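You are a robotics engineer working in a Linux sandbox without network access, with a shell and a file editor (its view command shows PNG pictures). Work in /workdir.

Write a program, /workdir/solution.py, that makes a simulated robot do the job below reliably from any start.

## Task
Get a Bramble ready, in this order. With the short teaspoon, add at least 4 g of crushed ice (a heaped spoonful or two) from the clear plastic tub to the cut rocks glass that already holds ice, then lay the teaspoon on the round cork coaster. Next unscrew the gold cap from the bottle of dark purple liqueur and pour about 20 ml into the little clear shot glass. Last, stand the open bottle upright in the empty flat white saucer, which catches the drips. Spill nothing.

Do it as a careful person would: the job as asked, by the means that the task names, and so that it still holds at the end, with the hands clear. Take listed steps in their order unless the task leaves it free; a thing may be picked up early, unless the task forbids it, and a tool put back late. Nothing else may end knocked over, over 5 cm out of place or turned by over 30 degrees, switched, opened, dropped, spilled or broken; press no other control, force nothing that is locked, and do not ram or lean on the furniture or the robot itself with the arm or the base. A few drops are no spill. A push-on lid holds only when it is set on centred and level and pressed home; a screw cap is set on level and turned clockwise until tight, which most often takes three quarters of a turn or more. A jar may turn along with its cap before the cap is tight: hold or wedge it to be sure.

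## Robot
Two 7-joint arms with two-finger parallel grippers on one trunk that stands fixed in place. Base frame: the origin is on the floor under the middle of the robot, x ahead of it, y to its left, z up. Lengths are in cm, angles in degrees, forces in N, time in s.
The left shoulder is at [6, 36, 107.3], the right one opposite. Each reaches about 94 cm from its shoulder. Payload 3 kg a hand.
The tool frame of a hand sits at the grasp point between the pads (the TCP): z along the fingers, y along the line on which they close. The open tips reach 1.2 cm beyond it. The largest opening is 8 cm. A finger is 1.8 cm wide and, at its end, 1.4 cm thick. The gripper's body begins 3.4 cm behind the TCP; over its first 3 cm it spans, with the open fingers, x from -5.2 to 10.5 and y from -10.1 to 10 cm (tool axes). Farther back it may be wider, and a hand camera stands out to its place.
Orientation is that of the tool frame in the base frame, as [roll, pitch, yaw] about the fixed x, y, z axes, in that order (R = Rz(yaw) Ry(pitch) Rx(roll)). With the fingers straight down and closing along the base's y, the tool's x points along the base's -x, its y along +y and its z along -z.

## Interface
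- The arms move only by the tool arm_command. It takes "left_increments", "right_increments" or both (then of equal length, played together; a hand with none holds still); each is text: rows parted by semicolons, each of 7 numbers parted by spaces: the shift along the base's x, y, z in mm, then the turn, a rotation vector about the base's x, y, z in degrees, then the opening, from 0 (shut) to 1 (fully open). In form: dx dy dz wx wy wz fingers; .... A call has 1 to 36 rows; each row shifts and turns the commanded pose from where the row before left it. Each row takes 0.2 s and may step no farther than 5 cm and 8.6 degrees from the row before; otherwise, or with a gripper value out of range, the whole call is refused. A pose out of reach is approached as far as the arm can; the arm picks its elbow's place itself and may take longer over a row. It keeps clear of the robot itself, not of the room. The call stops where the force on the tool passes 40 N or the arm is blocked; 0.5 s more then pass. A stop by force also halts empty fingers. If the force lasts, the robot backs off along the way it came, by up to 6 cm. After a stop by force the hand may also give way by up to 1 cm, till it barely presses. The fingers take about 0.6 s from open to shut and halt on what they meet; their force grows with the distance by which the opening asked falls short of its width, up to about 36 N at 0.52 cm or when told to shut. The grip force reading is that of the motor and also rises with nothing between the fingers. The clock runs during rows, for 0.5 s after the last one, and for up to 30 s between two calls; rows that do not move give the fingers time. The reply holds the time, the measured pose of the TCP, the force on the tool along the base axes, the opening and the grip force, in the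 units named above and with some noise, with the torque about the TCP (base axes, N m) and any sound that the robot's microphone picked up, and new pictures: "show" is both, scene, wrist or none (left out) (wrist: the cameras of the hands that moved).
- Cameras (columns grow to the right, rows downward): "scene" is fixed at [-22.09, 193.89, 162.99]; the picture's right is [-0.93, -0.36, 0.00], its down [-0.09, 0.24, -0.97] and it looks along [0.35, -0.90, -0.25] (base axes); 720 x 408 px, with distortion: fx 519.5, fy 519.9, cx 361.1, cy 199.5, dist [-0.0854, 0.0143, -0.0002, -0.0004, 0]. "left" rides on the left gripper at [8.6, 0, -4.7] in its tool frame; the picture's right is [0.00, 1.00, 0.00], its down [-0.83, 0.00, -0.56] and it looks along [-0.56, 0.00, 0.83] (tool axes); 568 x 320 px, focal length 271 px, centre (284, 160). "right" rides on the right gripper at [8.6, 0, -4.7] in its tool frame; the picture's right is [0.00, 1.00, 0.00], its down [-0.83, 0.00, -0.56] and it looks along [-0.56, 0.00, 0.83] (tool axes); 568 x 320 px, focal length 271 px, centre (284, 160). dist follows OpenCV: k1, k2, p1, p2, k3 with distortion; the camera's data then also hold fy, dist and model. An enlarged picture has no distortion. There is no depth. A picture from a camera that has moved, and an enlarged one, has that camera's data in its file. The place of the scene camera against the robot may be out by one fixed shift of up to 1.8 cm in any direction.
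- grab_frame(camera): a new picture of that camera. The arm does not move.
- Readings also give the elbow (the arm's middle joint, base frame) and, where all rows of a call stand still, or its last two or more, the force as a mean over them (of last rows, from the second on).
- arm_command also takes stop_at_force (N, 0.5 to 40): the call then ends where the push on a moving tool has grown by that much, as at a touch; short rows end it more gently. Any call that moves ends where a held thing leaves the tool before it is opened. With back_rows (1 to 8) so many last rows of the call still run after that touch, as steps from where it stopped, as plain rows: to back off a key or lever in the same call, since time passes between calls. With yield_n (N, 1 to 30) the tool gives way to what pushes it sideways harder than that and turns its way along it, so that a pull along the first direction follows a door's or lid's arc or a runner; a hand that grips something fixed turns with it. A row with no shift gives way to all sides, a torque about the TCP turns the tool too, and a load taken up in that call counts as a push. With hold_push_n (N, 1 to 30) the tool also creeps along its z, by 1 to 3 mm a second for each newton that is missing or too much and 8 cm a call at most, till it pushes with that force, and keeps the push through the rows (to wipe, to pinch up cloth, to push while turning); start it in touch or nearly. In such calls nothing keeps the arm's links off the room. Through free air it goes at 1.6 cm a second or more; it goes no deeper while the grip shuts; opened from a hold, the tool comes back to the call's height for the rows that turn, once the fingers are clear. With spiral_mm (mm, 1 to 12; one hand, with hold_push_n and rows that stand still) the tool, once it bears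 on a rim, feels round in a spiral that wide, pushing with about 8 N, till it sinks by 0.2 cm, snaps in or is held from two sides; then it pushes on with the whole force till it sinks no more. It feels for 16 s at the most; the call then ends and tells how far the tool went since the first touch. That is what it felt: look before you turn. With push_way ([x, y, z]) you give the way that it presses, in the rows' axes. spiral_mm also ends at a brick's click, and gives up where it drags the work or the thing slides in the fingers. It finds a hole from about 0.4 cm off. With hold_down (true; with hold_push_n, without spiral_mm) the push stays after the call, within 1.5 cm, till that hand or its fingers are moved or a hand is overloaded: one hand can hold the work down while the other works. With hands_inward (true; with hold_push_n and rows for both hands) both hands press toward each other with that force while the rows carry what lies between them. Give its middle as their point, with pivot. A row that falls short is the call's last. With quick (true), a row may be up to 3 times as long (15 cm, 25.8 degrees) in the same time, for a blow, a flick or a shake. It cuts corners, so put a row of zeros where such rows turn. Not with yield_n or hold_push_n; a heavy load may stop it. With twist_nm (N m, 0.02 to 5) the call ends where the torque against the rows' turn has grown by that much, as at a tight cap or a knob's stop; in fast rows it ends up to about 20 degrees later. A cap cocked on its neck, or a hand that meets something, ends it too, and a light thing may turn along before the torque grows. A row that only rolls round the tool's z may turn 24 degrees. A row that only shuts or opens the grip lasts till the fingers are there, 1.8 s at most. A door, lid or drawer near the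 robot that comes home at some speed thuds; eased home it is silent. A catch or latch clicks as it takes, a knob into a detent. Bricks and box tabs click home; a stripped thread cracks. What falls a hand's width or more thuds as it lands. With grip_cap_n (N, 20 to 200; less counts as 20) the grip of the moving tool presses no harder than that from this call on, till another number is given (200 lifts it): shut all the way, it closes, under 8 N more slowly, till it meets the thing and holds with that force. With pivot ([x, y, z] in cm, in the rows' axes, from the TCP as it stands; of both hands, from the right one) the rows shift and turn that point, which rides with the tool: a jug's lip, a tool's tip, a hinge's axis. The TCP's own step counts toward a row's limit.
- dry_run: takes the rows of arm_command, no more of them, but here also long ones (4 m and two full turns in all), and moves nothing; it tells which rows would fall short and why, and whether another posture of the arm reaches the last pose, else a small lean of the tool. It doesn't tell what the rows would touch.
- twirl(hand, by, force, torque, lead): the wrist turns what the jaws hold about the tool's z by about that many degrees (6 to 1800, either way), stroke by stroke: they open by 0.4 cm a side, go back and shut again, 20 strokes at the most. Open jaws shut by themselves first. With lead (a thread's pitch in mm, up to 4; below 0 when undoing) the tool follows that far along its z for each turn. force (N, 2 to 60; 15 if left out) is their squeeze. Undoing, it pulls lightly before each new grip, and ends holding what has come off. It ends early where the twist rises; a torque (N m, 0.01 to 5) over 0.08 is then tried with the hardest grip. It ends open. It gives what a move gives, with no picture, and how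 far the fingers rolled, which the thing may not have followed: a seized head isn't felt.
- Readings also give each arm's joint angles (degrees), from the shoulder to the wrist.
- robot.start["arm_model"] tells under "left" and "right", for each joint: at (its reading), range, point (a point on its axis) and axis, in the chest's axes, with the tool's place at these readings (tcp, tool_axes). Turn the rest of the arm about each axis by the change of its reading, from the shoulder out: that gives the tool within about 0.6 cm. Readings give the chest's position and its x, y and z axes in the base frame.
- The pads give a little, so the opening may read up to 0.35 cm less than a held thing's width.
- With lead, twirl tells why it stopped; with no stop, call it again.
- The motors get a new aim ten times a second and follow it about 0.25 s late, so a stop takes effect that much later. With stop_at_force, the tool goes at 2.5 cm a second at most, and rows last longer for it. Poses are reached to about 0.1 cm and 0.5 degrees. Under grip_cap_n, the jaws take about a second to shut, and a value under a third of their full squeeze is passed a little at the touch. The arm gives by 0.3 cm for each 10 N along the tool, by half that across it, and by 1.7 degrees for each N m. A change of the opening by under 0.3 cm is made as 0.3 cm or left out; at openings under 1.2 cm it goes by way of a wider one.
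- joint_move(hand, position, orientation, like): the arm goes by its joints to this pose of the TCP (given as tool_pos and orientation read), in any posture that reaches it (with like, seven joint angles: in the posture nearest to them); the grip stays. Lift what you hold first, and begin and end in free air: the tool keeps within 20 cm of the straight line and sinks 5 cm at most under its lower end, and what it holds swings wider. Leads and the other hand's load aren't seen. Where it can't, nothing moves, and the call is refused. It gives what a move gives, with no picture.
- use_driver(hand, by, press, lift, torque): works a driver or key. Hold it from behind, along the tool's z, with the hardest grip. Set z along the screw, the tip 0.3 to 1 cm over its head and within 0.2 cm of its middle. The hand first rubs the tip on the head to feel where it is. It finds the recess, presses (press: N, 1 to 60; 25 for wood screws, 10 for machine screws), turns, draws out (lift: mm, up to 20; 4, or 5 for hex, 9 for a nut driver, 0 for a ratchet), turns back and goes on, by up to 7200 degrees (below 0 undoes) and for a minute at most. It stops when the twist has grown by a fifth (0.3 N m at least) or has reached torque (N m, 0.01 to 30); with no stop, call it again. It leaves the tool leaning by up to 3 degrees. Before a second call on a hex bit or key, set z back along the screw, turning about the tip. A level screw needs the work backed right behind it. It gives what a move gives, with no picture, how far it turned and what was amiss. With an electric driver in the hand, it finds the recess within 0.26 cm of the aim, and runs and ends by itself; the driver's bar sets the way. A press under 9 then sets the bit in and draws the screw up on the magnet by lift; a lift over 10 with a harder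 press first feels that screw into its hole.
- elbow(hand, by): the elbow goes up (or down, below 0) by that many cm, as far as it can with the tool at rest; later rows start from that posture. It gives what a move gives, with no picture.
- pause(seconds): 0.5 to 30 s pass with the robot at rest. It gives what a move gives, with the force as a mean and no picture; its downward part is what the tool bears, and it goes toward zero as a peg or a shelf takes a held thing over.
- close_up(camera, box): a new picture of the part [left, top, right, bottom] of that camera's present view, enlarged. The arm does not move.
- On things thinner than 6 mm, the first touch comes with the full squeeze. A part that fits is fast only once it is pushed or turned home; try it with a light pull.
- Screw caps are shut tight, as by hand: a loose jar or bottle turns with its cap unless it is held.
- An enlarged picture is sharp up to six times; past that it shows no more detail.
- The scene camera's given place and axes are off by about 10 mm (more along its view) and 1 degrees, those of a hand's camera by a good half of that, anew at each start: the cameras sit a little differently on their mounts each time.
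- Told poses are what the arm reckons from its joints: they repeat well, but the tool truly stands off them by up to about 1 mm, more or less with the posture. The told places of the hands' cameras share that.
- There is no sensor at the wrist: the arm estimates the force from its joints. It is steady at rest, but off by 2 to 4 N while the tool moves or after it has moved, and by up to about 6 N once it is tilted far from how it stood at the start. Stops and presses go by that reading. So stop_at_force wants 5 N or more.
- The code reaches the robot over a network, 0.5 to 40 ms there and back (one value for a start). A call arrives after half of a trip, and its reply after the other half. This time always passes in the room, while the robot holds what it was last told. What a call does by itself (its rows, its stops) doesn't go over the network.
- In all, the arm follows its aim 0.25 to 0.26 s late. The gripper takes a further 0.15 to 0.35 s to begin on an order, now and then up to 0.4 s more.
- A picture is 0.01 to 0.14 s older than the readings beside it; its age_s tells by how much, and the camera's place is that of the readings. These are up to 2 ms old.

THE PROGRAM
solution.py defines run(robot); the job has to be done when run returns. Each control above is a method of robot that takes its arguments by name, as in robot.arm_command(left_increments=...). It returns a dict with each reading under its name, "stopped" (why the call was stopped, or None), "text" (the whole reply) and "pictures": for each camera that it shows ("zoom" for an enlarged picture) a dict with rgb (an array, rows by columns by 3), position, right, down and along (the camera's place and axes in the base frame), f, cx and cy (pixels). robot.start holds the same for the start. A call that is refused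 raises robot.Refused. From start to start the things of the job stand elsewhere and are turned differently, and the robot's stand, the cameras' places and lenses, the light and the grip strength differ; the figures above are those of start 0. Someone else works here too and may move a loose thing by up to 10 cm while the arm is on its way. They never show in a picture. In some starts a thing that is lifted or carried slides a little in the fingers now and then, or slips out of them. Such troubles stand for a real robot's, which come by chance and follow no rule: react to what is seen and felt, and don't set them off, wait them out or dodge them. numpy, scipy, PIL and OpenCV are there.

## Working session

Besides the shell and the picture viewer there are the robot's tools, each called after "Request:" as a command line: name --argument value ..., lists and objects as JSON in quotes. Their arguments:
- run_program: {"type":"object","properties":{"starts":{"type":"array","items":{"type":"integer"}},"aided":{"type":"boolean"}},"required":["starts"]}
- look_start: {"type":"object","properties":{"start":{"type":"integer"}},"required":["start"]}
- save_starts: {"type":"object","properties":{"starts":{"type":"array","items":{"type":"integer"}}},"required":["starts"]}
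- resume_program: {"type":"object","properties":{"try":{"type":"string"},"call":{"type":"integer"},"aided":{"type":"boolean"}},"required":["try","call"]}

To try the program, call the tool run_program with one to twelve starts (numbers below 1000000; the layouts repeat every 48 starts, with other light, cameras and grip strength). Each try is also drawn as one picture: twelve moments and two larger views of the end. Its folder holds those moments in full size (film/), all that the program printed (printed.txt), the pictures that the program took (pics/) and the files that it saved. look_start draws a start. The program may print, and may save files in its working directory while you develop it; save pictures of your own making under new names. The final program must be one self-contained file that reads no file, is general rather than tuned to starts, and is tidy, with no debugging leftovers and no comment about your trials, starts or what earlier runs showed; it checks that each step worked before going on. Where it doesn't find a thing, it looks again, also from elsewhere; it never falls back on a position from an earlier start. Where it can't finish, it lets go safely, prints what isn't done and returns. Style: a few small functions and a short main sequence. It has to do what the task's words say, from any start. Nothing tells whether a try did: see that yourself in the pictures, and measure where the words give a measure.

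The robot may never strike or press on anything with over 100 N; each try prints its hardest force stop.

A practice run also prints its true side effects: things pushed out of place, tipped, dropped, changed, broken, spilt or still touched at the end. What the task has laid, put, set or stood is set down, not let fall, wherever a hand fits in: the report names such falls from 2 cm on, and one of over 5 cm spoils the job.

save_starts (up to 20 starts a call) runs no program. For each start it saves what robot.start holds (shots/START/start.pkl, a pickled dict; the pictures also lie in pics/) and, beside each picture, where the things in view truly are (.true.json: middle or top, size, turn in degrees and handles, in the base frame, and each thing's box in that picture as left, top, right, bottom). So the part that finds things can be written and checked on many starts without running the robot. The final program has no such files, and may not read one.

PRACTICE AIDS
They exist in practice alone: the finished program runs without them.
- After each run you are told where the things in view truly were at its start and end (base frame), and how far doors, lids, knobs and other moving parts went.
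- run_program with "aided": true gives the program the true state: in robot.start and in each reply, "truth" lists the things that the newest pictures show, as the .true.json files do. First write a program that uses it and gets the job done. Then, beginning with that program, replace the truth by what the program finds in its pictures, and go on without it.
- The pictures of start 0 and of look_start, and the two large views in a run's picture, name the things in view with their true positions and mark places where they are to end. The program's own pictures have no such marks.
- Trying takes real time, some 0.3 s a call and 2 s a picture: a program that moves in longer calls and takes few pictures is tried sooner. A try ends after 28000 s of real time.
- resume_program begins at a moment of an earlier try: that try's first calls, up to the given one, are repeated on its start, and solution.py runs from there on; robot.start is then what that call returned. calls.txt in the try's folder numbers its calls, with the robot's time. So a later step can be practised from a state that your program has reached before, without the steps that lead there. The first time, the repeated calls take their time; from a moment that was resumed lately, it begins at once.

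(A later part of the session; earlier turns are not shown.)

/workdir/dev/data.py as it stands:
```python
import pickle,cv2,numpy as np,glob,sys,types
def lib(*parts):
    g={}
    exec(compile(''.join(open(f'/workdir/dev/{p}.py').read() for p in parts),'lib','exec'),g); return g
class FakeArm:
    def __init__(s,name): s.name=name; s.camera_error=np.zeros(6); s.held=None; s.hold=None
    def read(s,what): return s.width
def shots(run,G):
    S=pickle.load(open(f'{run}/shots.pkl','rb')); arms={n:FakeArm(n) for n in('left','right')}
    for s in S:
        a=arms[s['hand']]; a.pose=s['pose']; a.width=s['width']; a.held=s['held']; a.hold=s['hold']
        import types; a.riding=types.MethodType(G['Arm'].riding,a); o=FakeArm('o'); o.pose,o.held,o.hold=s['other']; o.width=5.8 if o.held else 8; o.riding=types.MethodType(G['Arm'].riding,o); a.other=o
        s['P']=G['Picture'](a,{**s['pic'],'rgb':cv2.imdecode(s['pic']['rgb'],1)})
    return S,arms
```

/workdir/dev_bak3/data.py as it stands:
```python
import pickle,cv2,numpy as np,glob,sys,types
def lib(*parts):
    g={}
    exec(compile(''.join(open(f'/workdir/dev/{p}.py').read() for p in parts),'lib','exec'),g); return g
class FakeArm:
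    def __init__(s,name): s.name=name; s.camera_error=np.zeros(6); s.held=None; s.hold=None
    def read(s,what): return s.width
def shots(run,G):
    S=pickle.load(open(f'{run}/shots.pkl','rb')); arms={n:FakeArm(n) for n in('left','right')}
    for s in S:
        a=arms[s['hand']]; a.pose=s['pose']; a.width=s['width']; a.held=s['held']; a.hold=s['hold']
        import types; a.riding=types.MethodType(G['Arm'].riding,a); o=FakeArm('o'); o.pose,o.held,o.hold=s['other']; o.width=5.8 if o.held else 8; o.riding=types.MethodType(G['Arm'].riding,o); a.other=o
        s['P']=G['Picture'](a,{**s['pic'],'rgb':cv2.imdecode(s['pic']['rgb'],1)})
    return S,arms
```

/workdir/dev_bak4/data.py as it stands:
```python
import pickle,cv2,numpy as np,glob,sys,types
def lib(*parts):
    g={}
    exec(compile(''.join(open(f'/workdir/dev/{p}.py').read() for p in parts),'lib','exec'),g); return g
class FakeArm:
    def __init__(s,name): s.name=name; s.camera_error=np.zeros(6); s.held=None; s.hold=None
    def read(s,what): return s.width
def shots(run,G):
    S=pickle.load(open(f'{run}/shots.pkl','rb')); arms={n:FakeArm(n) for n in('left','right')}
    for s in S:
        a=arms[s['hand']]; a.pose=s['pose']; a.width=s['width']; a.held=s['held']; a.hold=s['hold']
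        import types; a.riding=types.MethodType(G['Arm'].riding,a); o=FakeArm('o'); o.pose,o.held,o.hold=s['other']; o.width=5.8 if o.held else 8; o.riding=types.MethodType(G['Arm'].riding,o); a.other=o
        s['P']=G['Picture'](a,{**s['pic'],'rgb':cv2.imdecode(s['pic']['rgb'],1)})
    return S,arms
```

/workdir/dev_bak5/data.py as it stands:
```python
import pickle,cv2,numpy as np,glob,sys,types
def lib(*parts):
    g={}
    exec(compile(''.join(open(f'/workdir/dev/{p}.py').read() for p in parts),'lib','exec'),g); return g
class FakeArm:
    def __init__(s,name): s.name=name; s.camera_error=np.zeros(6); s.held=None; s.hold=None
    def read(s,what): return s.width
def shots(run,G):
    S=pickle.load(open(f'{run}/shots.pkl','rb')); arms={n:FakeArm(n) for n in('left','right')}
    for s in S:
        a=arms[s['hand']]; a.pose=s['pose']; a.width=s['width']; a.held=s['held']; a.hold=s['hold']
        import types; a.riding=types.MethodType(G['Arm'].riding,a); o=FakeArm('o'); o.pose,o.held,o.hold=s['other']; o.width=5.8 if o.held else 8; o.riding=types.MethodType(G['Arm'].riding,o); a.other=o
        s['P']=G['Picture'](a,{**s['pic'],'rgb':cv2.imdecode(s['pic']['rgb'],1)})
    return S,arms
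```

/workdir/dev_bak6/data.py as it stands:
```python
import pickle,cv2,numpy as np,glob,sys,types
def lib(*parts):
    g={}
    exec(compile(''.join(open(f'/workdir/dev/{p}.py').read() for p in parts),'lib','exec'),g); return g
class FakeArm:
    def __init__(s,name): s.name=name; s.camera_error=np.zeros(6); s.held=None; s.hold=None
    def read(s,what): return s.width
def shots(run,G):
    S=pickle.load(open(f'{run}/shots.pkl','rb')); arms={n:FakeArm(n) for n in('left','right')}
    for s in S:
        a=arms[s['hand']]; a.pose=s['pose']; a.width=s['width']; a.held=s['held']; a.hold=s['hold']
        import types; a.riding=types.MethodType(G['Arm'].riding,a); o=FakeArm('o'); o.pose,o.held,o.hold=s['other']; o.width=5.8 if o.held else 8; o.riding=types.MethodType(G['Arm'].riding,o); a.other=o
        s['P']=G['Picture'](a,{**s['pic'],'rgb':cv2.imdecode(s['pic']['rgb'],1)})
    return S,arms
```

```bash
cd /workdir && ls runs | tail -20 && cat build_aided.sh && cat dev/trace.py && cat sh.py st.py && cat dev/mock.py
```

```text
039_start41
039_start42
039_start43
041_start32
041_start33
041_start37
041_start39
042_start32
043_start32
043_start33
043_start64
043_start65
043_start66
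043_start67
043_start68
043_start69
043_start70
043_start71
043_start73
043_start8
cat dev/p1_motion.py dev/p2_camera.py dev/p2b_vision.py dev/p2c_looks.py dev/p3_job.py dev/trace.py dev/spy.py > solution.py


import time as _time, traceback as _tb
VERBOSE=[True]; _out=print
np.set_printoptions(precision=1,suppress=True,linewidth=200)
_plan=Arm.plan; _strain=Arm.strain; _LOG=[]
def _ease(self,q,blocks,others):
    balls = self.balls(q); body = balls[:, :BARE_ARM]
    room = gaps(balls, blocks).min(1); floor=(body[..., 2] - body[..., 3]).min(1) - COUNTER
    d=np.linalg.norm(balls[:,:,None,:3]-others[:,:3],axis=-1)-balls[...,3:]-others[:,3]
    play = np.minimum(q - self.linkage.low, self.linkage.high - q).min(1)
    j = self.linkage.forward(q)[3]
    return np.stack([room,floor,d.min((1,2)),play,10*np.sqrt(np.abs(np.linalg.eigvalsh(j @ j.transpose(0, 2, 1))[:, 0]))],1)
def _strain2(self,q,blocks,others):
    r=_strain(self,q,blocks,others); _LOG.append((q,blocks,others,r)); return r
def _plan2(self,paths,*a,**k):
    _LOG.clear(); t=_time.process_time(); r=_plan(self,paths,*a,**k)
    who=[f.name for f in _tb.extract_stack() if f.name not in('reach','glide','straight_way','approach','_plan2','_plan4')][-1]
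    if VERBOSE[0] and (who!='rise' or r is None):
        if r is None:
            _out('  plan FAILED',who,self.name,len(paths),self.read('joint angles'))
            for q,b,o,x in _LOG[-4:]:
                e=_ease(self,q,b,o); _out('     n',len(q),'finite',np.isfinite(x).sum(),'bad',(e<[.3,.3,.96,3.6,.36]).sum(0),'e.g.',q[0],e[0])
        else:
            e=_ease(self,r[1],*_LOG[-1][1:3])
            _out('  plan',who,self.name,'%d/%d'%(r[0],len(paths)),'end',paths[r[0]][-1][0],'q',r[1][-1].round(),'ease',e.min(0),'cpu %.1f'%(_time.process_time()-t))
    return r
Arm.plan=_plan2; Arm.strain=_strain2

_can=Arm.can_follow
def _can2(self,path):
    r=_can(self,path)
    if not r and VERBOSE[0]: _out('  DRY RUN says no:',self.bar.robot.dry_run(**self.increments(self.legs(path)))['text'][:300])
    return r
Arm.can_follow=_can2
"""python3 sh.py run out cols [tag|indices] [crop]"""
import sys; sys.path.insert(0,'/workdir/dev')
from data import *; from mont import mont
G=lib('p1_motion','p2_camera','p2b_vision','p2c_looks'); globals().update(G); np.set_printoptions(precision=2,suppress=True,linewidth=200)
def load(run):
    S,arms=shots(f'/workdir/runs/{run}',G)
    for s in S: arms[s['hand']].camera_error=s['error']
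    return S,arms
def tp(s,n):
    t=s['truth'][n]; return (t['centre'][0],t['centre'][1],t['yaw'] if n in ("tub","teaspoon") else 0)
def lab(im,t):
    im=np.ascontiguousarray(im[:,:,::-1]); cv2.putText(im,t,(3,14),0,.45,(0,0,0),3); cv2.putText(im,t,(3,14),0,.45,(0,255,0),1); return im
def bowlcrop(s,r=50,k=2,marks=True):
    p,R=s['pose']; pos,ax=p+R@s['hold'][0],R@s['hold'][1]; P=s['P']; x,y=P.pixels(pos+ax@BOWL).astype(int)
    im=cv2.resize(P.rgb,None,fx=k,fy=k,interpolation=cv2.INTER_CUBIC)
    if marks:
        for u,v in P.pixels(pos+np.array(bowl(2.25,1.4,14))@ax.T): cv2.circle(im,(int((u+.5)*k),int((v+.5)*k)),1,(255,0,0),-1)
    return im[max(0,(y-r)*k):(y+r+25)*k,(x-r)*k:(x+r)*k]
if __name__=='__main__':
    S,_=load(sys.argv[1]); sel=sys.argv[4:]
    idx=[i for i,s in enumerate(S) if str(i) in sel or s['tag'] in sel]
    mont([lab(S[i]['P'].rgb,f"{i} {S[i]['tag']} {S[i]['time']}") for i in idx],int(sys.argv[3]),sys.argv[2])
"""python3 st.py run index -> v/state2.pkl ; without index lists"""
import sys,pickle
run=sys.argv[1]; S=pickle.load(open(f'/workdir/runs/{run}/states.pkl','rb'))
if len(sys.argv)<3:
    last=None
    for i,s in enumerate(S):
        key=(s['call'],s['who'][-3:])
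        if key!=last and 'park' not in s['who'] and 'rise' not in s['who']: print(i,s['ok'],s['arm'],s['call'],s['who'][-4:])
        last=key
else:
    s=S[int(sys.argv[2])]; s['start']=int(run.split('start')[1])%48; pickle.dump(s,open('/workdir/v/state2.pkl','wb')); print(s['call'],s['who'])
"""kinematic mock: python3 dev/mock.py starts..."""
import sys,time,traceback; sys.path.insert(0,'/workdir/dev')
import numpy as np
from scipy.spatial.transform import Rotation
from io_ import things,start
NAMES={'teaspoon':'teaspoon','ice tub':'tub','cut rocks glass':'rocks glass','spare coaster':'coaster','blackberry liqueur bottle':'bottle','shot glass':'shot glass','lemon slice dish':'saucer'}
def build(s):
    G={}
    exec(open('/workdir/dev/p1_motion.py').read(),G)
    exec(open('/workdir/dev/p2_camera.py').read(),G)
    T=things(s)
    exec(open('/workdir/dev/trace.py').read(),G); G['VERBOSE'][0]=V
    def survey(bar):
        G['BAR']=bar
        bar.places={v:(*T[k]['centre'][:2],T[k]['yaw'] if v in('tub','teaspoon') else 0) for k,v in NAMES.items()}
        t=bar.places['tub']; h=(t[2]%180)-90
        bar.edge=(*(G['over'](t)-24*G['toward'](h))[:2],h); al=[bar.along_and_depth(q)[0] for q in bar.places.values()]; bar.fence(min(al)-25,max(80,max(a+G['SHAPES'][n][0] for a,n in zip(al,bar.places))+3))
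    exec(open('/workdir/dev/p2b_vision.py').read(),G); exec(open('/workdir/dev/p2c_looks.py').read(),G)
    G['survey']=survey
    G['find']=lambda bar,name,arm=None,looks=8: bar.places[name]
    G['sight']=lambda *a: True
    G['snapshot']=G['close_up']=lambda *a: None; G['refit']=lambda *a: 1
    G['shifted']=lambda P,n,e,*a:(e,n=='cap')
    G['ice_sites']=lambda arm:[np.array([x,y,z]) for x,y,z in[(x,y,z) for (x,y),z in zip(G['product']((-4,-3,-2,0,2,3,4),(-2,0,2)),(6.6,6.,5.8,6.4,6.,5.8,5.8,5.6,5.,4.8,4.6,4.2,4.2,3.8,2.8,4.,2.8,2.8,3.4,2.8,2.8))]]
    L=[0]
    def sl(arm):
        if traceback.extract_stack()[-2].name=='recover': return 0
        L[0]^=1; return L[0]
    G['spoonfuls']=sl
    exec(compile(open('/workdir/dev/p3_job.py').read(),'/workdir/dev/p3_job.py','exec'),G)
    G['trickle']=lambda holder,watcher,glass,way,t: (print('   way',way,holder.read('joint angles').round(),watcher.read('joint angles').round()) if V else 0, holder.follow([G['pouring_pose'](holder,glass,way,90)]))
    return G
class Robot:
    class Refused(Exception): pass
    def __init__(s,k,G):
        s.start=start(k); s.G=G; s.r={a:b for a,b in s.start.items() if a!='pictures'}; s.r['stopped']=None
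        s.L={h:G['Linkage'](s.start,h) for h in('left','right')}
    def set(s,h,q):
        p,R,_,_=s.L[h].forward(q[None]); s.r=dict(s.r)
        s.r[h+'_joint angles']=q; s.r[h+'_tool_pos']=p[0]; s.r[h+'_orientation']=Rotation.from_matrix(R[0]).as_euler('xyz',degrees=True)
    def arm_command(s,left_increments=None,right_increments=None,**kw):
        h='left' if left_increments else 'right'
        rows=np.array([[float(v) for v in r.split()] for r in (left_increments or right_increments).split(';')])
        p=np.array(s.r[h+'_tool_pos']); R=Rotation.from_euler('xyz',s.r[h+'_orientation'],degrees=True).as_matrix(); q=np.array(s.r[h+'_joint angles'])[None]
        for r in rows:
            assert np.linalg.norm(r[:3])<=50 and np.linalg.norm(r[3:6])<=8.6
            p=p+r[:3]/10; R=Rotation.from_rotvec(r[3:6],degrees=True).as_matrix()@R
            q,ok=s.L[h].solve(q,p[None],R[None],3,7)
        s.set(h,q[0]); o=rows[-1][6]; w=s.r[h+'_width']
        if o>0: s.r[h+'_width']=8*o
        elif w>7.9: s.r[h+'_width']=5.8
        elif abs(w-4.8)<.01: s.r[h+'_width']=2.7
        elif abs(w-2.8)<.01: s.r[h+'_width']=.6
        s.r['time']+=.5+.2*len(rows); return s.r
    def dry_run(s,left_increments=None,right_increments=None):
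        h='left' if left_increments else 'right'
        rows=np.array([[float(v) for v in r.split()] for r in (left_increments or right_increments).split(';')])
        p=np.array(s.r[h+'_tool_pos']); R=Rotation.from_euler('xyz',s.r[h+'_orientation'],degrees=True).as_matrix(); q=np.array(s.r[h+'_joint angles'])[None]
        for k,r in enumerate(rows):
            n=int(max(np.linalg.norm(r[:3])/25,np.linalg.norm(r[3:6])/6))+1
            for _ in range(n):
                p=p+r[:3]/10/n; R=Rotation.from_rotvec(r[3:6]/n,degrees=True).as_matrix()@R
                q,ok=s.L[h].solve(q,p[None],R[None],3,7)
                if not ok[0]: return {h+' hand would fall short':'row %d'%k,'text':'row %d'%k}
        return {}
    def joint_move(s,hand,position,orientation,like):
        s.set(hand,np.array(like)); s.r['time']+=2.5; return s.r
    def pause(s,seconds): return s.r
    def twirl(s,hand,**kw): s.r=dict(s.r); s.r[hand+'_width']=2.98; s.r['time']+=33; return s.r
V='-v' in sys.argv
if __name__=='__main__':
    import io,contextlib
    for k in [int(a) for a in sys.argv[1:] if a!='-v']:
        G=build(k); r=Robot(k,G); t=time.time(); buf=io.StringIO()
        try:
            with contextlib.redirect_stdout(sys.stdout if V else buf): G['run'](r)
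            print(k,'ok' if 'Not done' not in buf.getvalue() else 'FAIL',round(r.r['time']),'cpu %.0f'%(time.time()-t),[l for l in buf.getvalue().split('\n') if l[:4] in('Setb','Not ')],flush=True)
        except Exception as e:
            tb=traceback.extract_tb(e.__traceback__)
            print(k,'FAIL',repr(e),[f'{f.name}:{f.lineno}' for f in tb[2:]],flush=True)
```

```bash
cd /workdir && ls runs/043_start68 runs/043_start68/film && cat dev/spy.py && grep -n "cap" runs/043_start68/log.txt | cut -c1-260 | head -60
```

```text
runs/043_start68:
calls.txt
film
film.png
log.txt
pics
printed.txt
shots.pkl
solution.py
states.pkl

runs/043_start68/film:
00_0s.png
01_21s.png
02_58s.png
03_81s.png
04_102s.png
05_124s.png
06_158s.png
07_188s.png
08_223s.png
09_281s.png
10_330s.png
11_385s.png


import json as _json, pickle as _pickle
NAMES={'teaspoon':'teaspoon','ice tub':'tub','cut rocks glass':'rocks glass','spare coaster':'coaster','blackberry liqueur bottle':'bottle','shot glass':'shot glass','lemon slice dish':'saucer','lid':'cap'}
TRUTH={}; SEEN=set(); SHOTS=[]; BAR=[]; LOG=open('log.txt','w'); CALLS=[0]
def log(*a): print(*a,file=LOG,flush=True)
def say(*a): print(*a); log(*a)
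class Spy:
    def __init__(s,robot):
        s.robot=robot; s.start=robot.start; s.Refused=robot.Refused; s.last=robot.start; s.note(robot.start)
    def note(s,r):
        SEEN.clear()
        for t in r.get('truth',[]):
            n=NAMES.get(t['name'])
            if n:
                old=TRUTH.get(n); SEEN.add(n)
                if old and not old.get('held') and not any(a.held==n for a in BAR[0].arms) and apart(old['centre'],t['centre'])>.8 and n!='cap':
                    say('  ** MOVED',n,np.array(old['centre']),'->',np.array(t['centre']),'yaw',old['yaw'],t['yaw'],'tilt',t['tilt'],'t',old['t'],s.last.get('time'))
                TRUTH[n]=dict(t,t=s.last.get('time'))
        for a in BAR[0].arms if BAR else ():
            if a.held in TRUTH: TRUTH[a.held]['held']=True
    def __getattr__(s,name):
        def call(**k):
            r=getattr(s.robot,name)(**k); CALLS[0]+=1
            if 'time' in r: s.last=r
            s.note(r)
            if r.get('stopped'): (log if 'as much as was asked' in r['stopped'] or name=='twirl' else say)('  stop:',name,r['stopped'][:160],'t',r['time'],[f.name for f in _tb.extract_stack()][-6:-3])
            for key in r:
                if 'sound' in key or 'heard' in key: say('  SOUND',r[key],r.get('time'))
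            if name in('grab_frame','close_up'):
                pic=list(r['pictures'].values())[0]; a=[a for a in BAR[0].arms if a.name==k['camera']][0]
                who=[f.name for f in _tb.extract_stack()][-8:-2]
                SHOTS.append(dict(pic={**pic,'rgb':cv2.imencode('.png',pic['rgb'])[1]},kind=name,hand=a.name,pose=a.pose,q=a.read('joint angles'),width=float(a.read('width')),held=a.held,hold=a.hold,other=(a.other.pose,a.other.held,a.other.hold),tag=who[-2] if who[-1] in('snapshot','close_up') else who[-1],who=who,truth={n:dict(t) for n,t in TRUTH.items()},seen=set(SEEN),places=dict(BAR[0].places),edge=BAR[0].edge,time=s.last['time'],error=a.camera_error.copy(),call=CALLS[0]))
            return r
        return call
def true_place(n):
    t=TRUTH[n]; return (t['centre'][0],t['centre'][1],t['yaw'] if n in('tub','teaspoon') else 0)
def miss(n,p):
    if n not in TRUTH: return 0,0
    t=true_place(n); return apart(t,p),(swing(t[2],p[2]) if n=='teaspoon' else min(swing(t[2],p[2]),swing(t[2]+180,p[2])) if n=='tub' else 0)
_locate=locate; SC=[]
def locate(P,name,*a,**k):
    r=_locate(P,name,*a,**k); SC.append(r[1]); return r
_sight=sight
def sight(picture,name,around=None):
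    SC.clear(); r=_sight(picture,name,around); d,y=miss(name,BAR[0].places[name])
    (say if not r or d>.8 or y>6 else log)('  sight',name,picture.arm.name,r,'miss %.1f/%.0f'%(d,y),['%.2f'%s for s in SC],'shot',len(SHOTS)-1,'t',BAR[0].reading['time']); return r
_match=match; MS=[]
def match(*a,**k):
    r=_match(*a,**k); MS.append(r[1]); return r
_refit=refit
def refit(holder,picture,name,*a):
    def off():
        t=TRUTH[holder.held]; p,A=holder.load_pose; return A.T@(np.array(t['centre'])-p-A@[0,0,11.15 if name=='neck' else SHAPES[holder.held][3]/2]),t['tilt']-np.degrees(np.arccos(min(1,A[2,2])))
    h=holder.hold; o=off(); _refit(holder,picture,name,*a); r=h is not holder.hold; n=off()
    (say if not r or holder.held in SEEN and (abs(n[1])>7 or np.linalg.norm(n[0])>.7 or np.linalg.norm(o[0])>.9) else log)('  refit',name,r,'off %s %.0f -> %s %.0f'%(*o,*n),holder.held in SEEN,'w',holder.read('width'),'shot',len(SHOTS)-1,'%.2f %.2f'%tuple(MS[-2:]))
_lower=lower_bottle
def lower_bottle(*a):
    r=_lower(*a); NOTES.append('slid %.1f'%r); return r
_spoonfuls=spoonfuls; NOTES=[]
def spoonfuls(arm):
    r=_spoonfuls(arm); NOTES.append('%.2f'%r); return r
_dark=liquid_depth
def liquid_depth(d):
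    r=_dark(d); w=(d>.35).mean(); A=[a for a in BAR[0].arms if a.held=='bottle'][0].load_pose[1]
    if w>.003 and (r>0 or not NOTES or NOTES[-1][-2:]!=':0'): NOTES.append('%.1f:%.0f'%(np.degrees(np.arccos(A[2,2])),millilitres(r)))
    return r
_sites=ice_sites
def ice_sites(arm):
    r=_sites(arm); NOTES.append('ice %.1f-%.1f'%(min(s[2] for s in r),max(s[2] for s in r))); log(np.array(r)[:,2]); return r
_shifted=shifted
def shifted(P,name,*a):
    r=_shifted(P,name,*a)
    if name=='cap' and 'cap' in TRUTH: NOTES.append('cap %s %.2f'%(r[0]+UP-TRUTH['cap']['centre'],r[1]))
    return r
_persist=persist
def persist(bar,step):
    t=bar.reading['time']; c=_time.process_time(); log('==',step.__name__,t,'call',CALLS[0]); r=_persist(bar,step)
    if step is survey: NOTES.append(' '.join('%s %.1f'%(n[:3],miss(n,p)[0]) for n,p in bar.places.items())+' board %.0f'%(bar.along_and_depth(bar.clutter[5][1])[0]-200 if len(bar.clutter)>5 else 0))
    (say if NOTES or not r else log)('=',step.__name__,'%.0f-%.0f'%(t,bar.reading['time']),'cpu %.0f'%(_time.process_time()-c),*NOTES); NOTES.clear(); return r
_out=log; STATES=[]
_plan3=Arm.plan
def _plan4(self,*a,**k):
    r=_plan3(self,*a,**k); b=self.bar
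    STATES.append(dict(ok=r is not None,arm=self.name,who=[f.name for f in _tb.extract_stack()][-7:-1],call=CALLS[0],reading={x:y for x,y in b.reading.items() if x not in('pictures','truth','arm_model')},loads=[(x.held,x.hold,x.opening) for x in b.arms],places=dict(b.places),edge=b.edge,clutter=list(b.clutter)))
    return r
Arm.plan=_plan4
_follow=Arm.follow
def _follow2(self,path,*a,**k):
    try: return _follow(self,path,*a,**k)
    except Setback as e:
        if 'fell short' in str(e): say('  short',[f.name for f in _tb.extract_stack()][-5:-1],self.pose[0]-path[-1][0],self.read('joint angles'),'call',CALLS[0]); log(self.bar.reading['text'][:400])
        raise
Arm.follow=_follow2
_Bar=Bar
def Bar(robot):
    BAR.append(_Bar(robot)); return BAR[0]
_run=run
def run(robot):
    t0=_time.time()
    try: _run(Spy(robot)); say('end %.0f real %.0f'%(BAR[0].reading['time'],_time.time()-t0))
    except Exception as e: print('FAILED',repr(e),[f'{f.name}:{f.lineno}' for f in _tb.extract_tb(e.__traceback__)])
    _pickle.dump(SHOTS,open('shots.pkl','wb')); _pickle.dump(STATES,open('states.pkl','wb'))
49:== uncap 187.3 call 132
59:  plan reach_for_cap left 7/24 end [ 59.8   7.6 113.1] q [ 21.   9.   7.  99.  -1.  73. -61.] ease [15.2 26.6  4.3 63.   3.3] cpu 0.6
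60:  stop: twirl it has come off its thread and is still held t 252.8 ['persist', 'persist', 'uncap']
61:= uncap 187-255 cpu 4 slid 0.4 cap [ 0.   0.2 -0.2] 0.84
62:== put_cap_away 254.9 call 164
64:  stop: joint_move stopped (left hand): the held thing left the tool; the commanded pose is now the measured one t 259.9 ['put_cap_aside', 'put_aside', 'reach']
69:  sight cap left True miss 28.5/0 ['0.08', '0.49'] shot 37 t 272.8
71:= put_cap_away 255-279 cpu 3
```

```bash
cd /workdir && cat runs/043_start33/printed.txt | cut -c1-250 | head -40; grep -n "slipp\|left the" runs/04*/calls.txt runs/03*/calls.txt | cut -c1-220 | head -50
```

```text
= survey 0-51 cpu 25 roc 0.0 coa 0.1 bot 0.2 sho 0.1 sau 0.1 tub 0.1 tea 0.3 board 86
  stop: arm_command stopped in row 14 (left hand): the held thing left the tool; the commanded pose is now the measured one t 179.3 ['scoop', '_follow2', 'follow']
Setback: the teaspoon has slipped out.
  sight teaspoon left False miss 19.1/53 ['0.01', '0.32'] shot 30 t 208.8
  sight teaspoon right False miss 19.1/53 ['0.02', '0.30'] shot 31 t 214.1
  sight teaspoon left False miss 19.1/53 ['0.07', '0.33'] shot 32 t 218.4
  sight teaspoon right False miss 19.1/53 ['0.21', '0.29'] shot 33 t 223.2
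Setback: the left arm has no clear way.
Setback: the left arm has no clear way.
  sight teaspoon left False miss 19.0/53 ['0.03', '0.26'] shot 46 t 317.1
  sight teaspoon right False miss 19.0/53 ['0.02', '0.32'] shot 47 t 324.2
  sight teaspoon left False miss 19.0/53 ['0.06', '0.36'] shot 48 t 329.2
  sight teaspoon right False miss 19.0/53 ['0.19', '0.30'] shot 49 t 334.8
Setback: the left arm has no clear way.
Setback: the left arm has no clear way.
Setback: the left arm has no clear way.
  sight teaspoon left False miss 19.0/52 ['0.06', '0.32'] shot 65 t 466.4
  sight teaspoon right False miss 19.0/52 ['0.02', '0.28'] shot 66 t 471.7
  sight teaspoon left False miss 19.0/52 ['0.05', '0.32'] shot 67 t 475.9
  sight teaspoon right False miss 19.0/52 ['0.20', '0.30'] shot 68 t 479.7
Setback: the left arm has no clear way.
Setback: the left arm has no clear way.
Setback: the left arm has no clear way.
= add_ice 51-559 cpu 115 ice 2.8-6.8 1.44 0.28 1.87 1.83 ice 2.8-5.6 ice 2.8-5.6 ice 2.6-5.6 ice 2.8-5.4 ice 2.8-5.4 ice 2.6-5.4 ice 2.8-5.4 ice 3.0-5.4
Not done: adding the ice, laying the teaspoon on the coaster, unscrewing the cap, putting the cap down, pouring the liqueur, standing the bottle in the saucer.
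end 564 real 1036
```

```bash
cd /workdir && sed -n 58,75p runs/043_start68/log.txt | cut -c1-260; sed -n 160,175p runs/043_start68/calls.txt | cut -c1-330; python3 sh.py 043_start33 v/a.png 3 30 31 32 33 34 35
```

```text
  stop: arm_command stopped in row 6 (right hand): the force on the tool changed by as much as was asked; the commanded pose now lies on the row's line, as far along as the tool go t 214.3 ['lower_bottle', 'lower_bottle', 'touch_down']
  plan reach_for_cap left 7/24 end [ 59.8   7.6 113.1] q [ 21.   9.   7.  99.  -1.  73. -61.] ease [15.2 26.6  4.3 63.   3.3] cpu 0.6
  stop: twirl it has come off its thread and is still held t 252.8 ['persist', 'persist', 'uncap']
= uncap 187-255 cpu 4 slid 0.4 cap [ 0.   0.2 -0.2] 0.84
== put_cap_away 254.9 call 164
  plan put_aside left 146/364 end [58.8 25.9 91.5] q [ 12.  11.  -1. 129.   0.  39.  60.] ease [ 3.2  5.   8.  44.6  4.1] cpu 1.1
  stop: joint_move stopped (left hand): the held thing left the tool; the commanded pose is now the measured one t 259.9 ['put_cap_aside', 'put_aside', 'reach']
  SOUND thud 259.9
  SOUND thud, thud 261.5
  plan park left 0/3 end [ 40.4  60.1 132. ] q [-24. -22.  -8. 104.  -3.  97.   3.] ease [36.  42.7 50.3 69.7  4.4] cpu 0.2
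  plan look_at left 0/202 end [ 57.2  25.9 111.6] q [ 10.  -2.   0. 113.   1.  76.  10.] ease [17.5 24.7  7.3 61.1  4. ] cpu 0.6
  sight cap left True miss 28.5/0 ['0.08', '0.49'] shot 37 t 272.8
  plan park left 0/3 end [ 40.4  60.1 132. ] q [-24. -22.  -8. 104.  -3.  97.   3.] ease [36.  42.7 50.3 69.7  4.4] cpu 0.1
= put_cap_away 255-279 cpu 3
== pour 278.6 call 184
  plan FAILED look_at left 100 [-23.5 -22.   -8.8 104.5  -3.2  97.1   3.3]
     n 9 finite 9 bad [0 0 0 0 0] e.g. [ -22.    31.   -19.8   44.4   47.5  124.4 -109.9] [29.5 33.4 46.5 24.4  1.3]
     n 9 finite 9 bad [0 0 0 0 0] e.g. [ -23.4   33.5  -19.    40.4   48.5  125.6 -108.6] [29.2 32.4 46.3 20.4  1. ]
160 223.5 s grab_frame
161 224.7 s arm_command
162 228.6 s arm_command
163 252.8 s twirl
164 254.9 s arm_command
165 255.0 s dry_run
166 256.7 s arm_command
167 259.9 s joint_move
168 260.0 s dry_run
169 261.5 s arm_command
170 262.6 s arm_command
171 262.7 s dry_run
172 264.4 s arm_command
173 266.8 s joint_move
174 266.9 s dry_run
175 267.6 s arm_command
```

View /workdir/runs/043_start68/film.png

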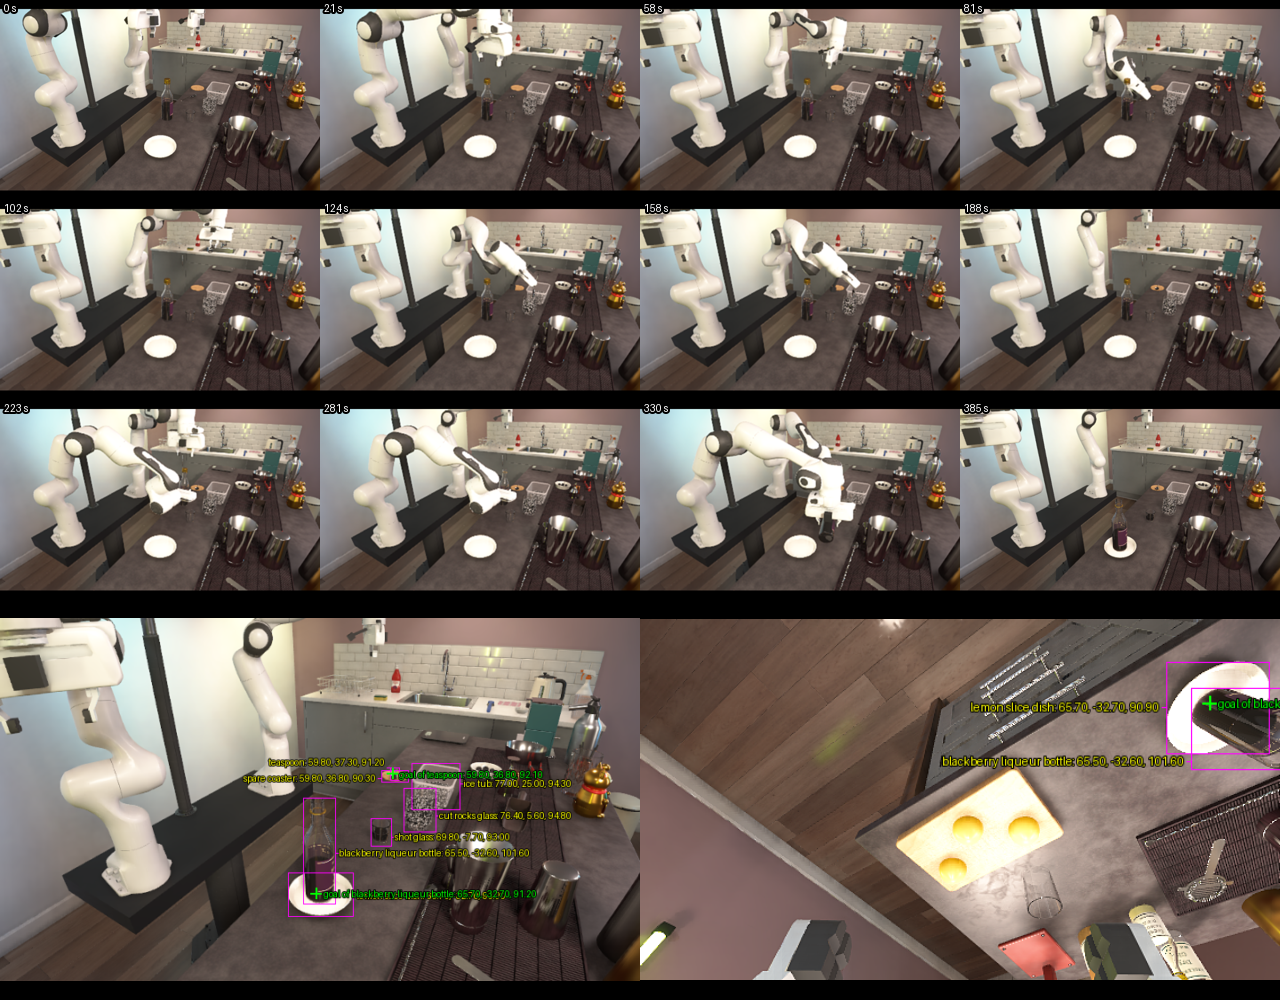

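View /workdir/v/a.png

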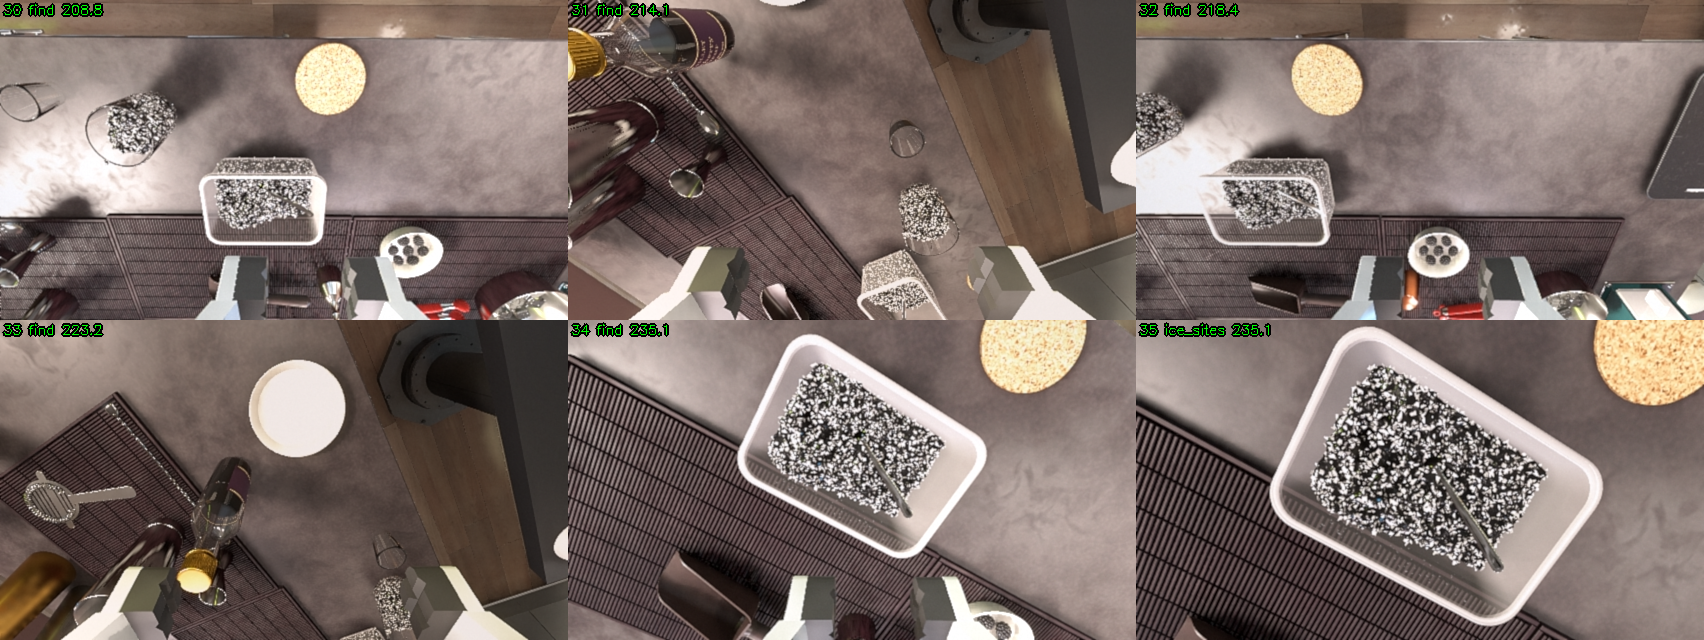

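```bash
cd /workdir && grep -H "left the tool\|slipped" runs/*/printed.txt | cut -c1-250 | sed 's/the commanded pose is now the measured one//' ; ls -d runs/*_start* | wc -l
```

```text
runs/019_start8/printed.txt:  stop: arm_command stopped in row 5 (right hand): the held thing left the tool;  t 101.7 ['add_ice', 'take_spoon', 'follow']
runs/019_start8/printed.txt:Setback: the right arm did not get there: stopped in row 5 (right hand): the held thing left the tool; .
runs/020_start12/printed.txt:  stop: arm_command stopped in row 4 (left hand): the held thing left the tool;  t 145.3 ['add_ice', 'take_spoon', 'follow']
runs/020_start12/printed.txt:Setback: the left arm did not get there: stopped in row 4 (left hand): the held thing left the tool; .
runs/025_start12/printed.txt:  stop: arm_command stopped in row 4 (left hand): the held thing left the tool;  t 73.7 ['add_ice', 'take_spoon', 'follow']
runs/025_start12/printed.txt:Setback: the left arm did not get there: stopped in row 4 (left hand): the held thing left the tool; .
runs/027_start12/printed.txt:(4.65, 0, 15) want [ 73.3  56.1 103.6] before [73.3 56.3 90.7] 105/13 closed [73.3 56.3 90.7] 104/14 2.65 lifted [ 73.3  56.4 102.7] 105/104 (4.65, 0, 15) the left arm did not get there: stopped in row 1 (left hand): the 
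runs/027_start12/printed.txt:<run_path>.Setback: the left arm did not get there: stopped in row 1 (left hand): the held thing left the tool; 
runs/030_start19/printed.txt:  stop: arm_command stopped in row 4 (left hand): the held thing left the tool;  t 119.0 ['add_ice', 'take_spoon', 'follow']
runs/030_start19/printed.txt:Setback: the left arm did not get there: stopped in row 4 (left hand): the held thing left the tool; .
runs/035_start8/printed.txt:  stop: arm_command stopped in row 7 (right hand): the held thing left the tool;  t 167.2 ['add_ice', 'take_spoon', 'follow']
runs/035_start8/printed.txt:Setback: the right arm did not get there: stopped in row 7 (right hand): the held thing left the tool; .
runs/037_start57/printed.txt:  stop: arm_command stopped in row 5 (left hand): the held thing left the tool;  t 357.4 ['set_down', 'touch_down', 'follow']
runs/037_start57/printed.txt:Setback: the left arm did not get there: stopped in row 5 (left hand): the held thing left the tool; .
runs/039_start37/printed.txt:Setback: the left arm did not get there: stopped in row 1 (left hand): the held thing left the tool; .
runs/039_start37/printed.txt:Setback: the cap has slipped out.
runs/039_start40/printed.txt:Setback: the left arm did not get there: stopped in row 6 (left hand): the held thing left the tool; .
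runs/043_start32/printed.txt:  stop: arm_command stopped in row 4 (left hand): the held thing left the tool;  t 114.0 ['take_spoon', '_follow2', 'follow']
runs/043_start32/printed.txt:Setback: the left arm did not get there: stopped in row 4 (left hand): the held thing left the tool; .
runs/043_start33/printed.txt:  stop: arm_command stopped in row 14 (left hand): the held thing left the tool;  t 179.3 ['scoop', '_follow2', 'follow']
runs/043_start33/printed.txt:Setback: the teaspoon has slipped out.
runs/043_start68/printed.txt:  stop: joint_move stopped (left hand): the held thing left the tool;  t 259.9 ['put_cap_aside', 'put_aside', 'reach']
runs/043_start68/printed.txt:Setback: the cap has slipped out.
145
```

```bash
cd /workdir && sed -n 1,60p runs/043_start33/log.txt | cut -c1-220 | grep -v "plan overview\|plan park"; python3 sh.py 043_start33 v/a.png 3 17 18 19 20 21 22 23 24 25 26 27 28 29
```

```text
== survey 0.0 call 0
  plan look_at left 35/189 end [ 48.5  23.5 111.3] q [ 17. -16.   0. 128.  -2.  74. -13.] ease [14.6 24.4 52.2 45.8  4.7] cpu 0.6
  sight teaspoon left True miss 0.3/3 ['0.26', '0.63'] shot 8 t 50.8
= survey 0-51 cpu 25 roc 0.0 coa 0.1 bot 0.2 sho 0.1 sau 0.1 tub 0.1 tea 0.3 board 86
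== add_ice 50.8 call 36
  plan look_at left 20/48 end [ 68.1  22.9 112.6] q [ 14.  23.   2.  78. -12.  92. -43.] ease [ 7.1 24.9 56.2 50.1  2.7] cpu 0.6
  sight tub left True miss 0.1/0 ['0.61', '0.61'] shot 9 t 59.0
[2.8 3.  3.  2.8 3.  4.2 3.  3.8 4.4 4.4 4.8 5.  5.2 5.8 6.2 6.  6.2 6.6 6.  6.4 6.8]
  plan take_spoon left 17/66 end [50.8 22.6 91.4] q [ 14.   1.   3. 143.  -0.  35.   7.] ease [ 2.3  4.9 52.2 30.7  4. ] cpu 0.2
  sight teaspoon left True miss 0.2/2 ['0.66'] shot 12 t 67.3
  sight teaspoon left True miss 0.3/3 ['0.65'] shot 13 t 69.0
  stop: arm_command stopped in row 10 (left hand): the force on the tool changed by as much as was asked; the commanded pose now lies on the row's line, as far along as the tool go t 74.6 ['take_spoon', 'press_level', 't
  stop: arm_command stopped in row 5 (left hand): the force on the tool changed by as much as was asked; the commanded pose now lies on the row's line, as far along as the tool got t 76.0 ['take_spoon', 'press_level', 't
  stop: arm_command stopped in row 6 (left hand): the force on the tool changed by as much as was asked; the commanded pose now lies on the row's line, as far along as the tool got t 77.7 ['take_spoon', 'press_level', 't
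  sight teaspoon left True miss 0.2/3 ['0.65'] shot 14 t 79.9
  plan put_aside left 150/580 end [51.  47.3 91.4] q [-10.   1.  -4. 144.   0.  35. -44.] ease [ 3.1  4.9 57.7 30.   3.9] cpu 1.0
  stop: arm_command stopped in row 15 (left hand): the force on the tool changed by as much as was asked; the commanded pose now lies on the row's line, as far along as the tool go t 102.1 ['put_aside', 'set_down', 'touc
  plan take_spoon left 0/66 end [53.9 45.6 91.7] q [ -2.  19.  -2. 116. -19.  77. -24.] ease [ 2.2  2.1 59.8 58.2  3.8] cpu 1.0
  sight teaspoon left True miss 0.4/3 ['0.55', '0.55'] shot 15 t 110.1
  sight teaspoon left True miss 0.1/0 ['0.61', '0.61'] shot 16 t 112.7
  stop: arm_command stopped in row 13 (left hand): the force on the tool changed by as much as was asked; the commanded pose now lies on the row's line, as far along as the tool go t 120.8 ['take_spoon', 'press_level', '
  sight teaspoon left True miss 0.1/2 ['0.61', '0.61'] shot 17 t 123.2
  plan check_spoon left 18/72 end [ 55.4  46.7 104.1] q [ -2.  13.  -3. 106. -18.  93. -29.] ease [10.  14.5 60.4 65.4  4.5] cpu 0.1
  refit empty bowl True off [ 0.  -0.   0.1] -0 -> [-0.2  0.1 -0. ] -1 True w 0.61 shot 18 0.56 0.56
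  plan scoop left 156/180 end [ 67.1  27.4 103.5] q [ 15.  16. -18. 107.  44.  67.  67.] ease [ 0.9 11.  55.8 21.   3.4] cpu 0.8
  sight tub left True miss 0.1/0 ['0.80'] shot 19 t 139.1
  sight tub left True miss 0.1/0 ['0.74'] shot 20 t 141.2
  plan tip_into_glass left 264/714 end [ 55.6   7.9 108.8] q [ 25.  -7.   8. 134. -70.  33.  99.] ease [ 1.7 13.8 43.1 20.2  3.2] cpu 0.9
  sight rocks glass left True miss 0.2/0 ['0.69'] shot 21 t 154.6
  plan check_spoon left 9/69 end [ 59.1  21.8 104. ] q [ 5. 19.  3. 97. 19. 93. 34.] ease [ 3.  14.6 57.9 64.9  3.5] cpu 0.1
  refit empty bowl True off [-0.1  0.1 -0. ] 1 -> [ 0.1  0.  -0. ] -0 True w 0.61 shot 24 0.57 0.57
  plan scoop left 111/180 end [ 67.2  27.8 103.6] q [-0. 21. -1. 96. 32. 79. 57.] ease [ 1.1 10.  56.9 28.3  2.9] cpu 0.8
  sight tub left True miss 0.1/0 ['0.72'] shot 25 t 170.8
  sight tub left True miss 0.1/0 ['0.65'] shot 26 t 172.7
  stop: arm_command stopped in row 14 (left hand): the held thing left the tool; the commanded pose is now the measured one t 179.3 ['scoop', '_follow2', 'follow']
  plan tip_into_glass left 270/714 end [ 55.3   8.  108.6] q [ 13.  -8.  20. 135. -71.  32. 100.] ease [ 1.5 13.5 43.  18.7  2.7] cpu 1.2
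  sight rocks glass left True miss 0.1/0 ['0.79'] shot 27 t 186.6
  plan FAILED look_at left 0 [-23.4 -21.6  -8.3 104.1  -3.6  97.3   3.7]
  plan FAILED look_at right 0 [-23.3 -21.8  -8.9 104.3  -3.1  97.1   3.2]
  plan FAILED look_at left 0 [-23.4 -21.6  -8.3 104.1  -3.6  97.3   3.7]
  plan FAILED look_at right 0 [-23.3 -21.8  -8.9 104.3  -3.1  97.1   3.2]
  plan FAILED look_at left 0 [-23.4 -21.6  -8.3 104.1  -3.6  97.3   3.7]
  plan FAILED look_at right 0 [-23.3 -21.8  -8.9 104.3  -3.1  97.1   3.2]
  plan FAILED look_at left 0 [-23.4 -21.6  -8.3 104.1  -3.6  97.3   3.7]
  plan FAILED look_at right 0 [-23.3 -21.8  -8.9 104.3  -3.1  97.1   3.2]
  plan look_at left 0/88 end [ 50.4  28.7 124.5] q [  8. -15.   1. 108.   1.  94.   9.] ease [26.6 37.6 56.8 66.   4.6] cpu 0.8
  sight teaspoon left False miss 19.1/53 ['0.01', '0.32'] shot 30 t 208.8
  plan look_at right 8/91 end [ 54.4 -16.8 124.5] q [ 20.  -3.   3.  95.  -4.  93. -37.] ease [15.8 37.6 27.7 75.4  4. ] cpu 0.8
  sight teaspoon right False miss 19.1/53 ['0.02', '0.30'] shot 31 t 214.1
```

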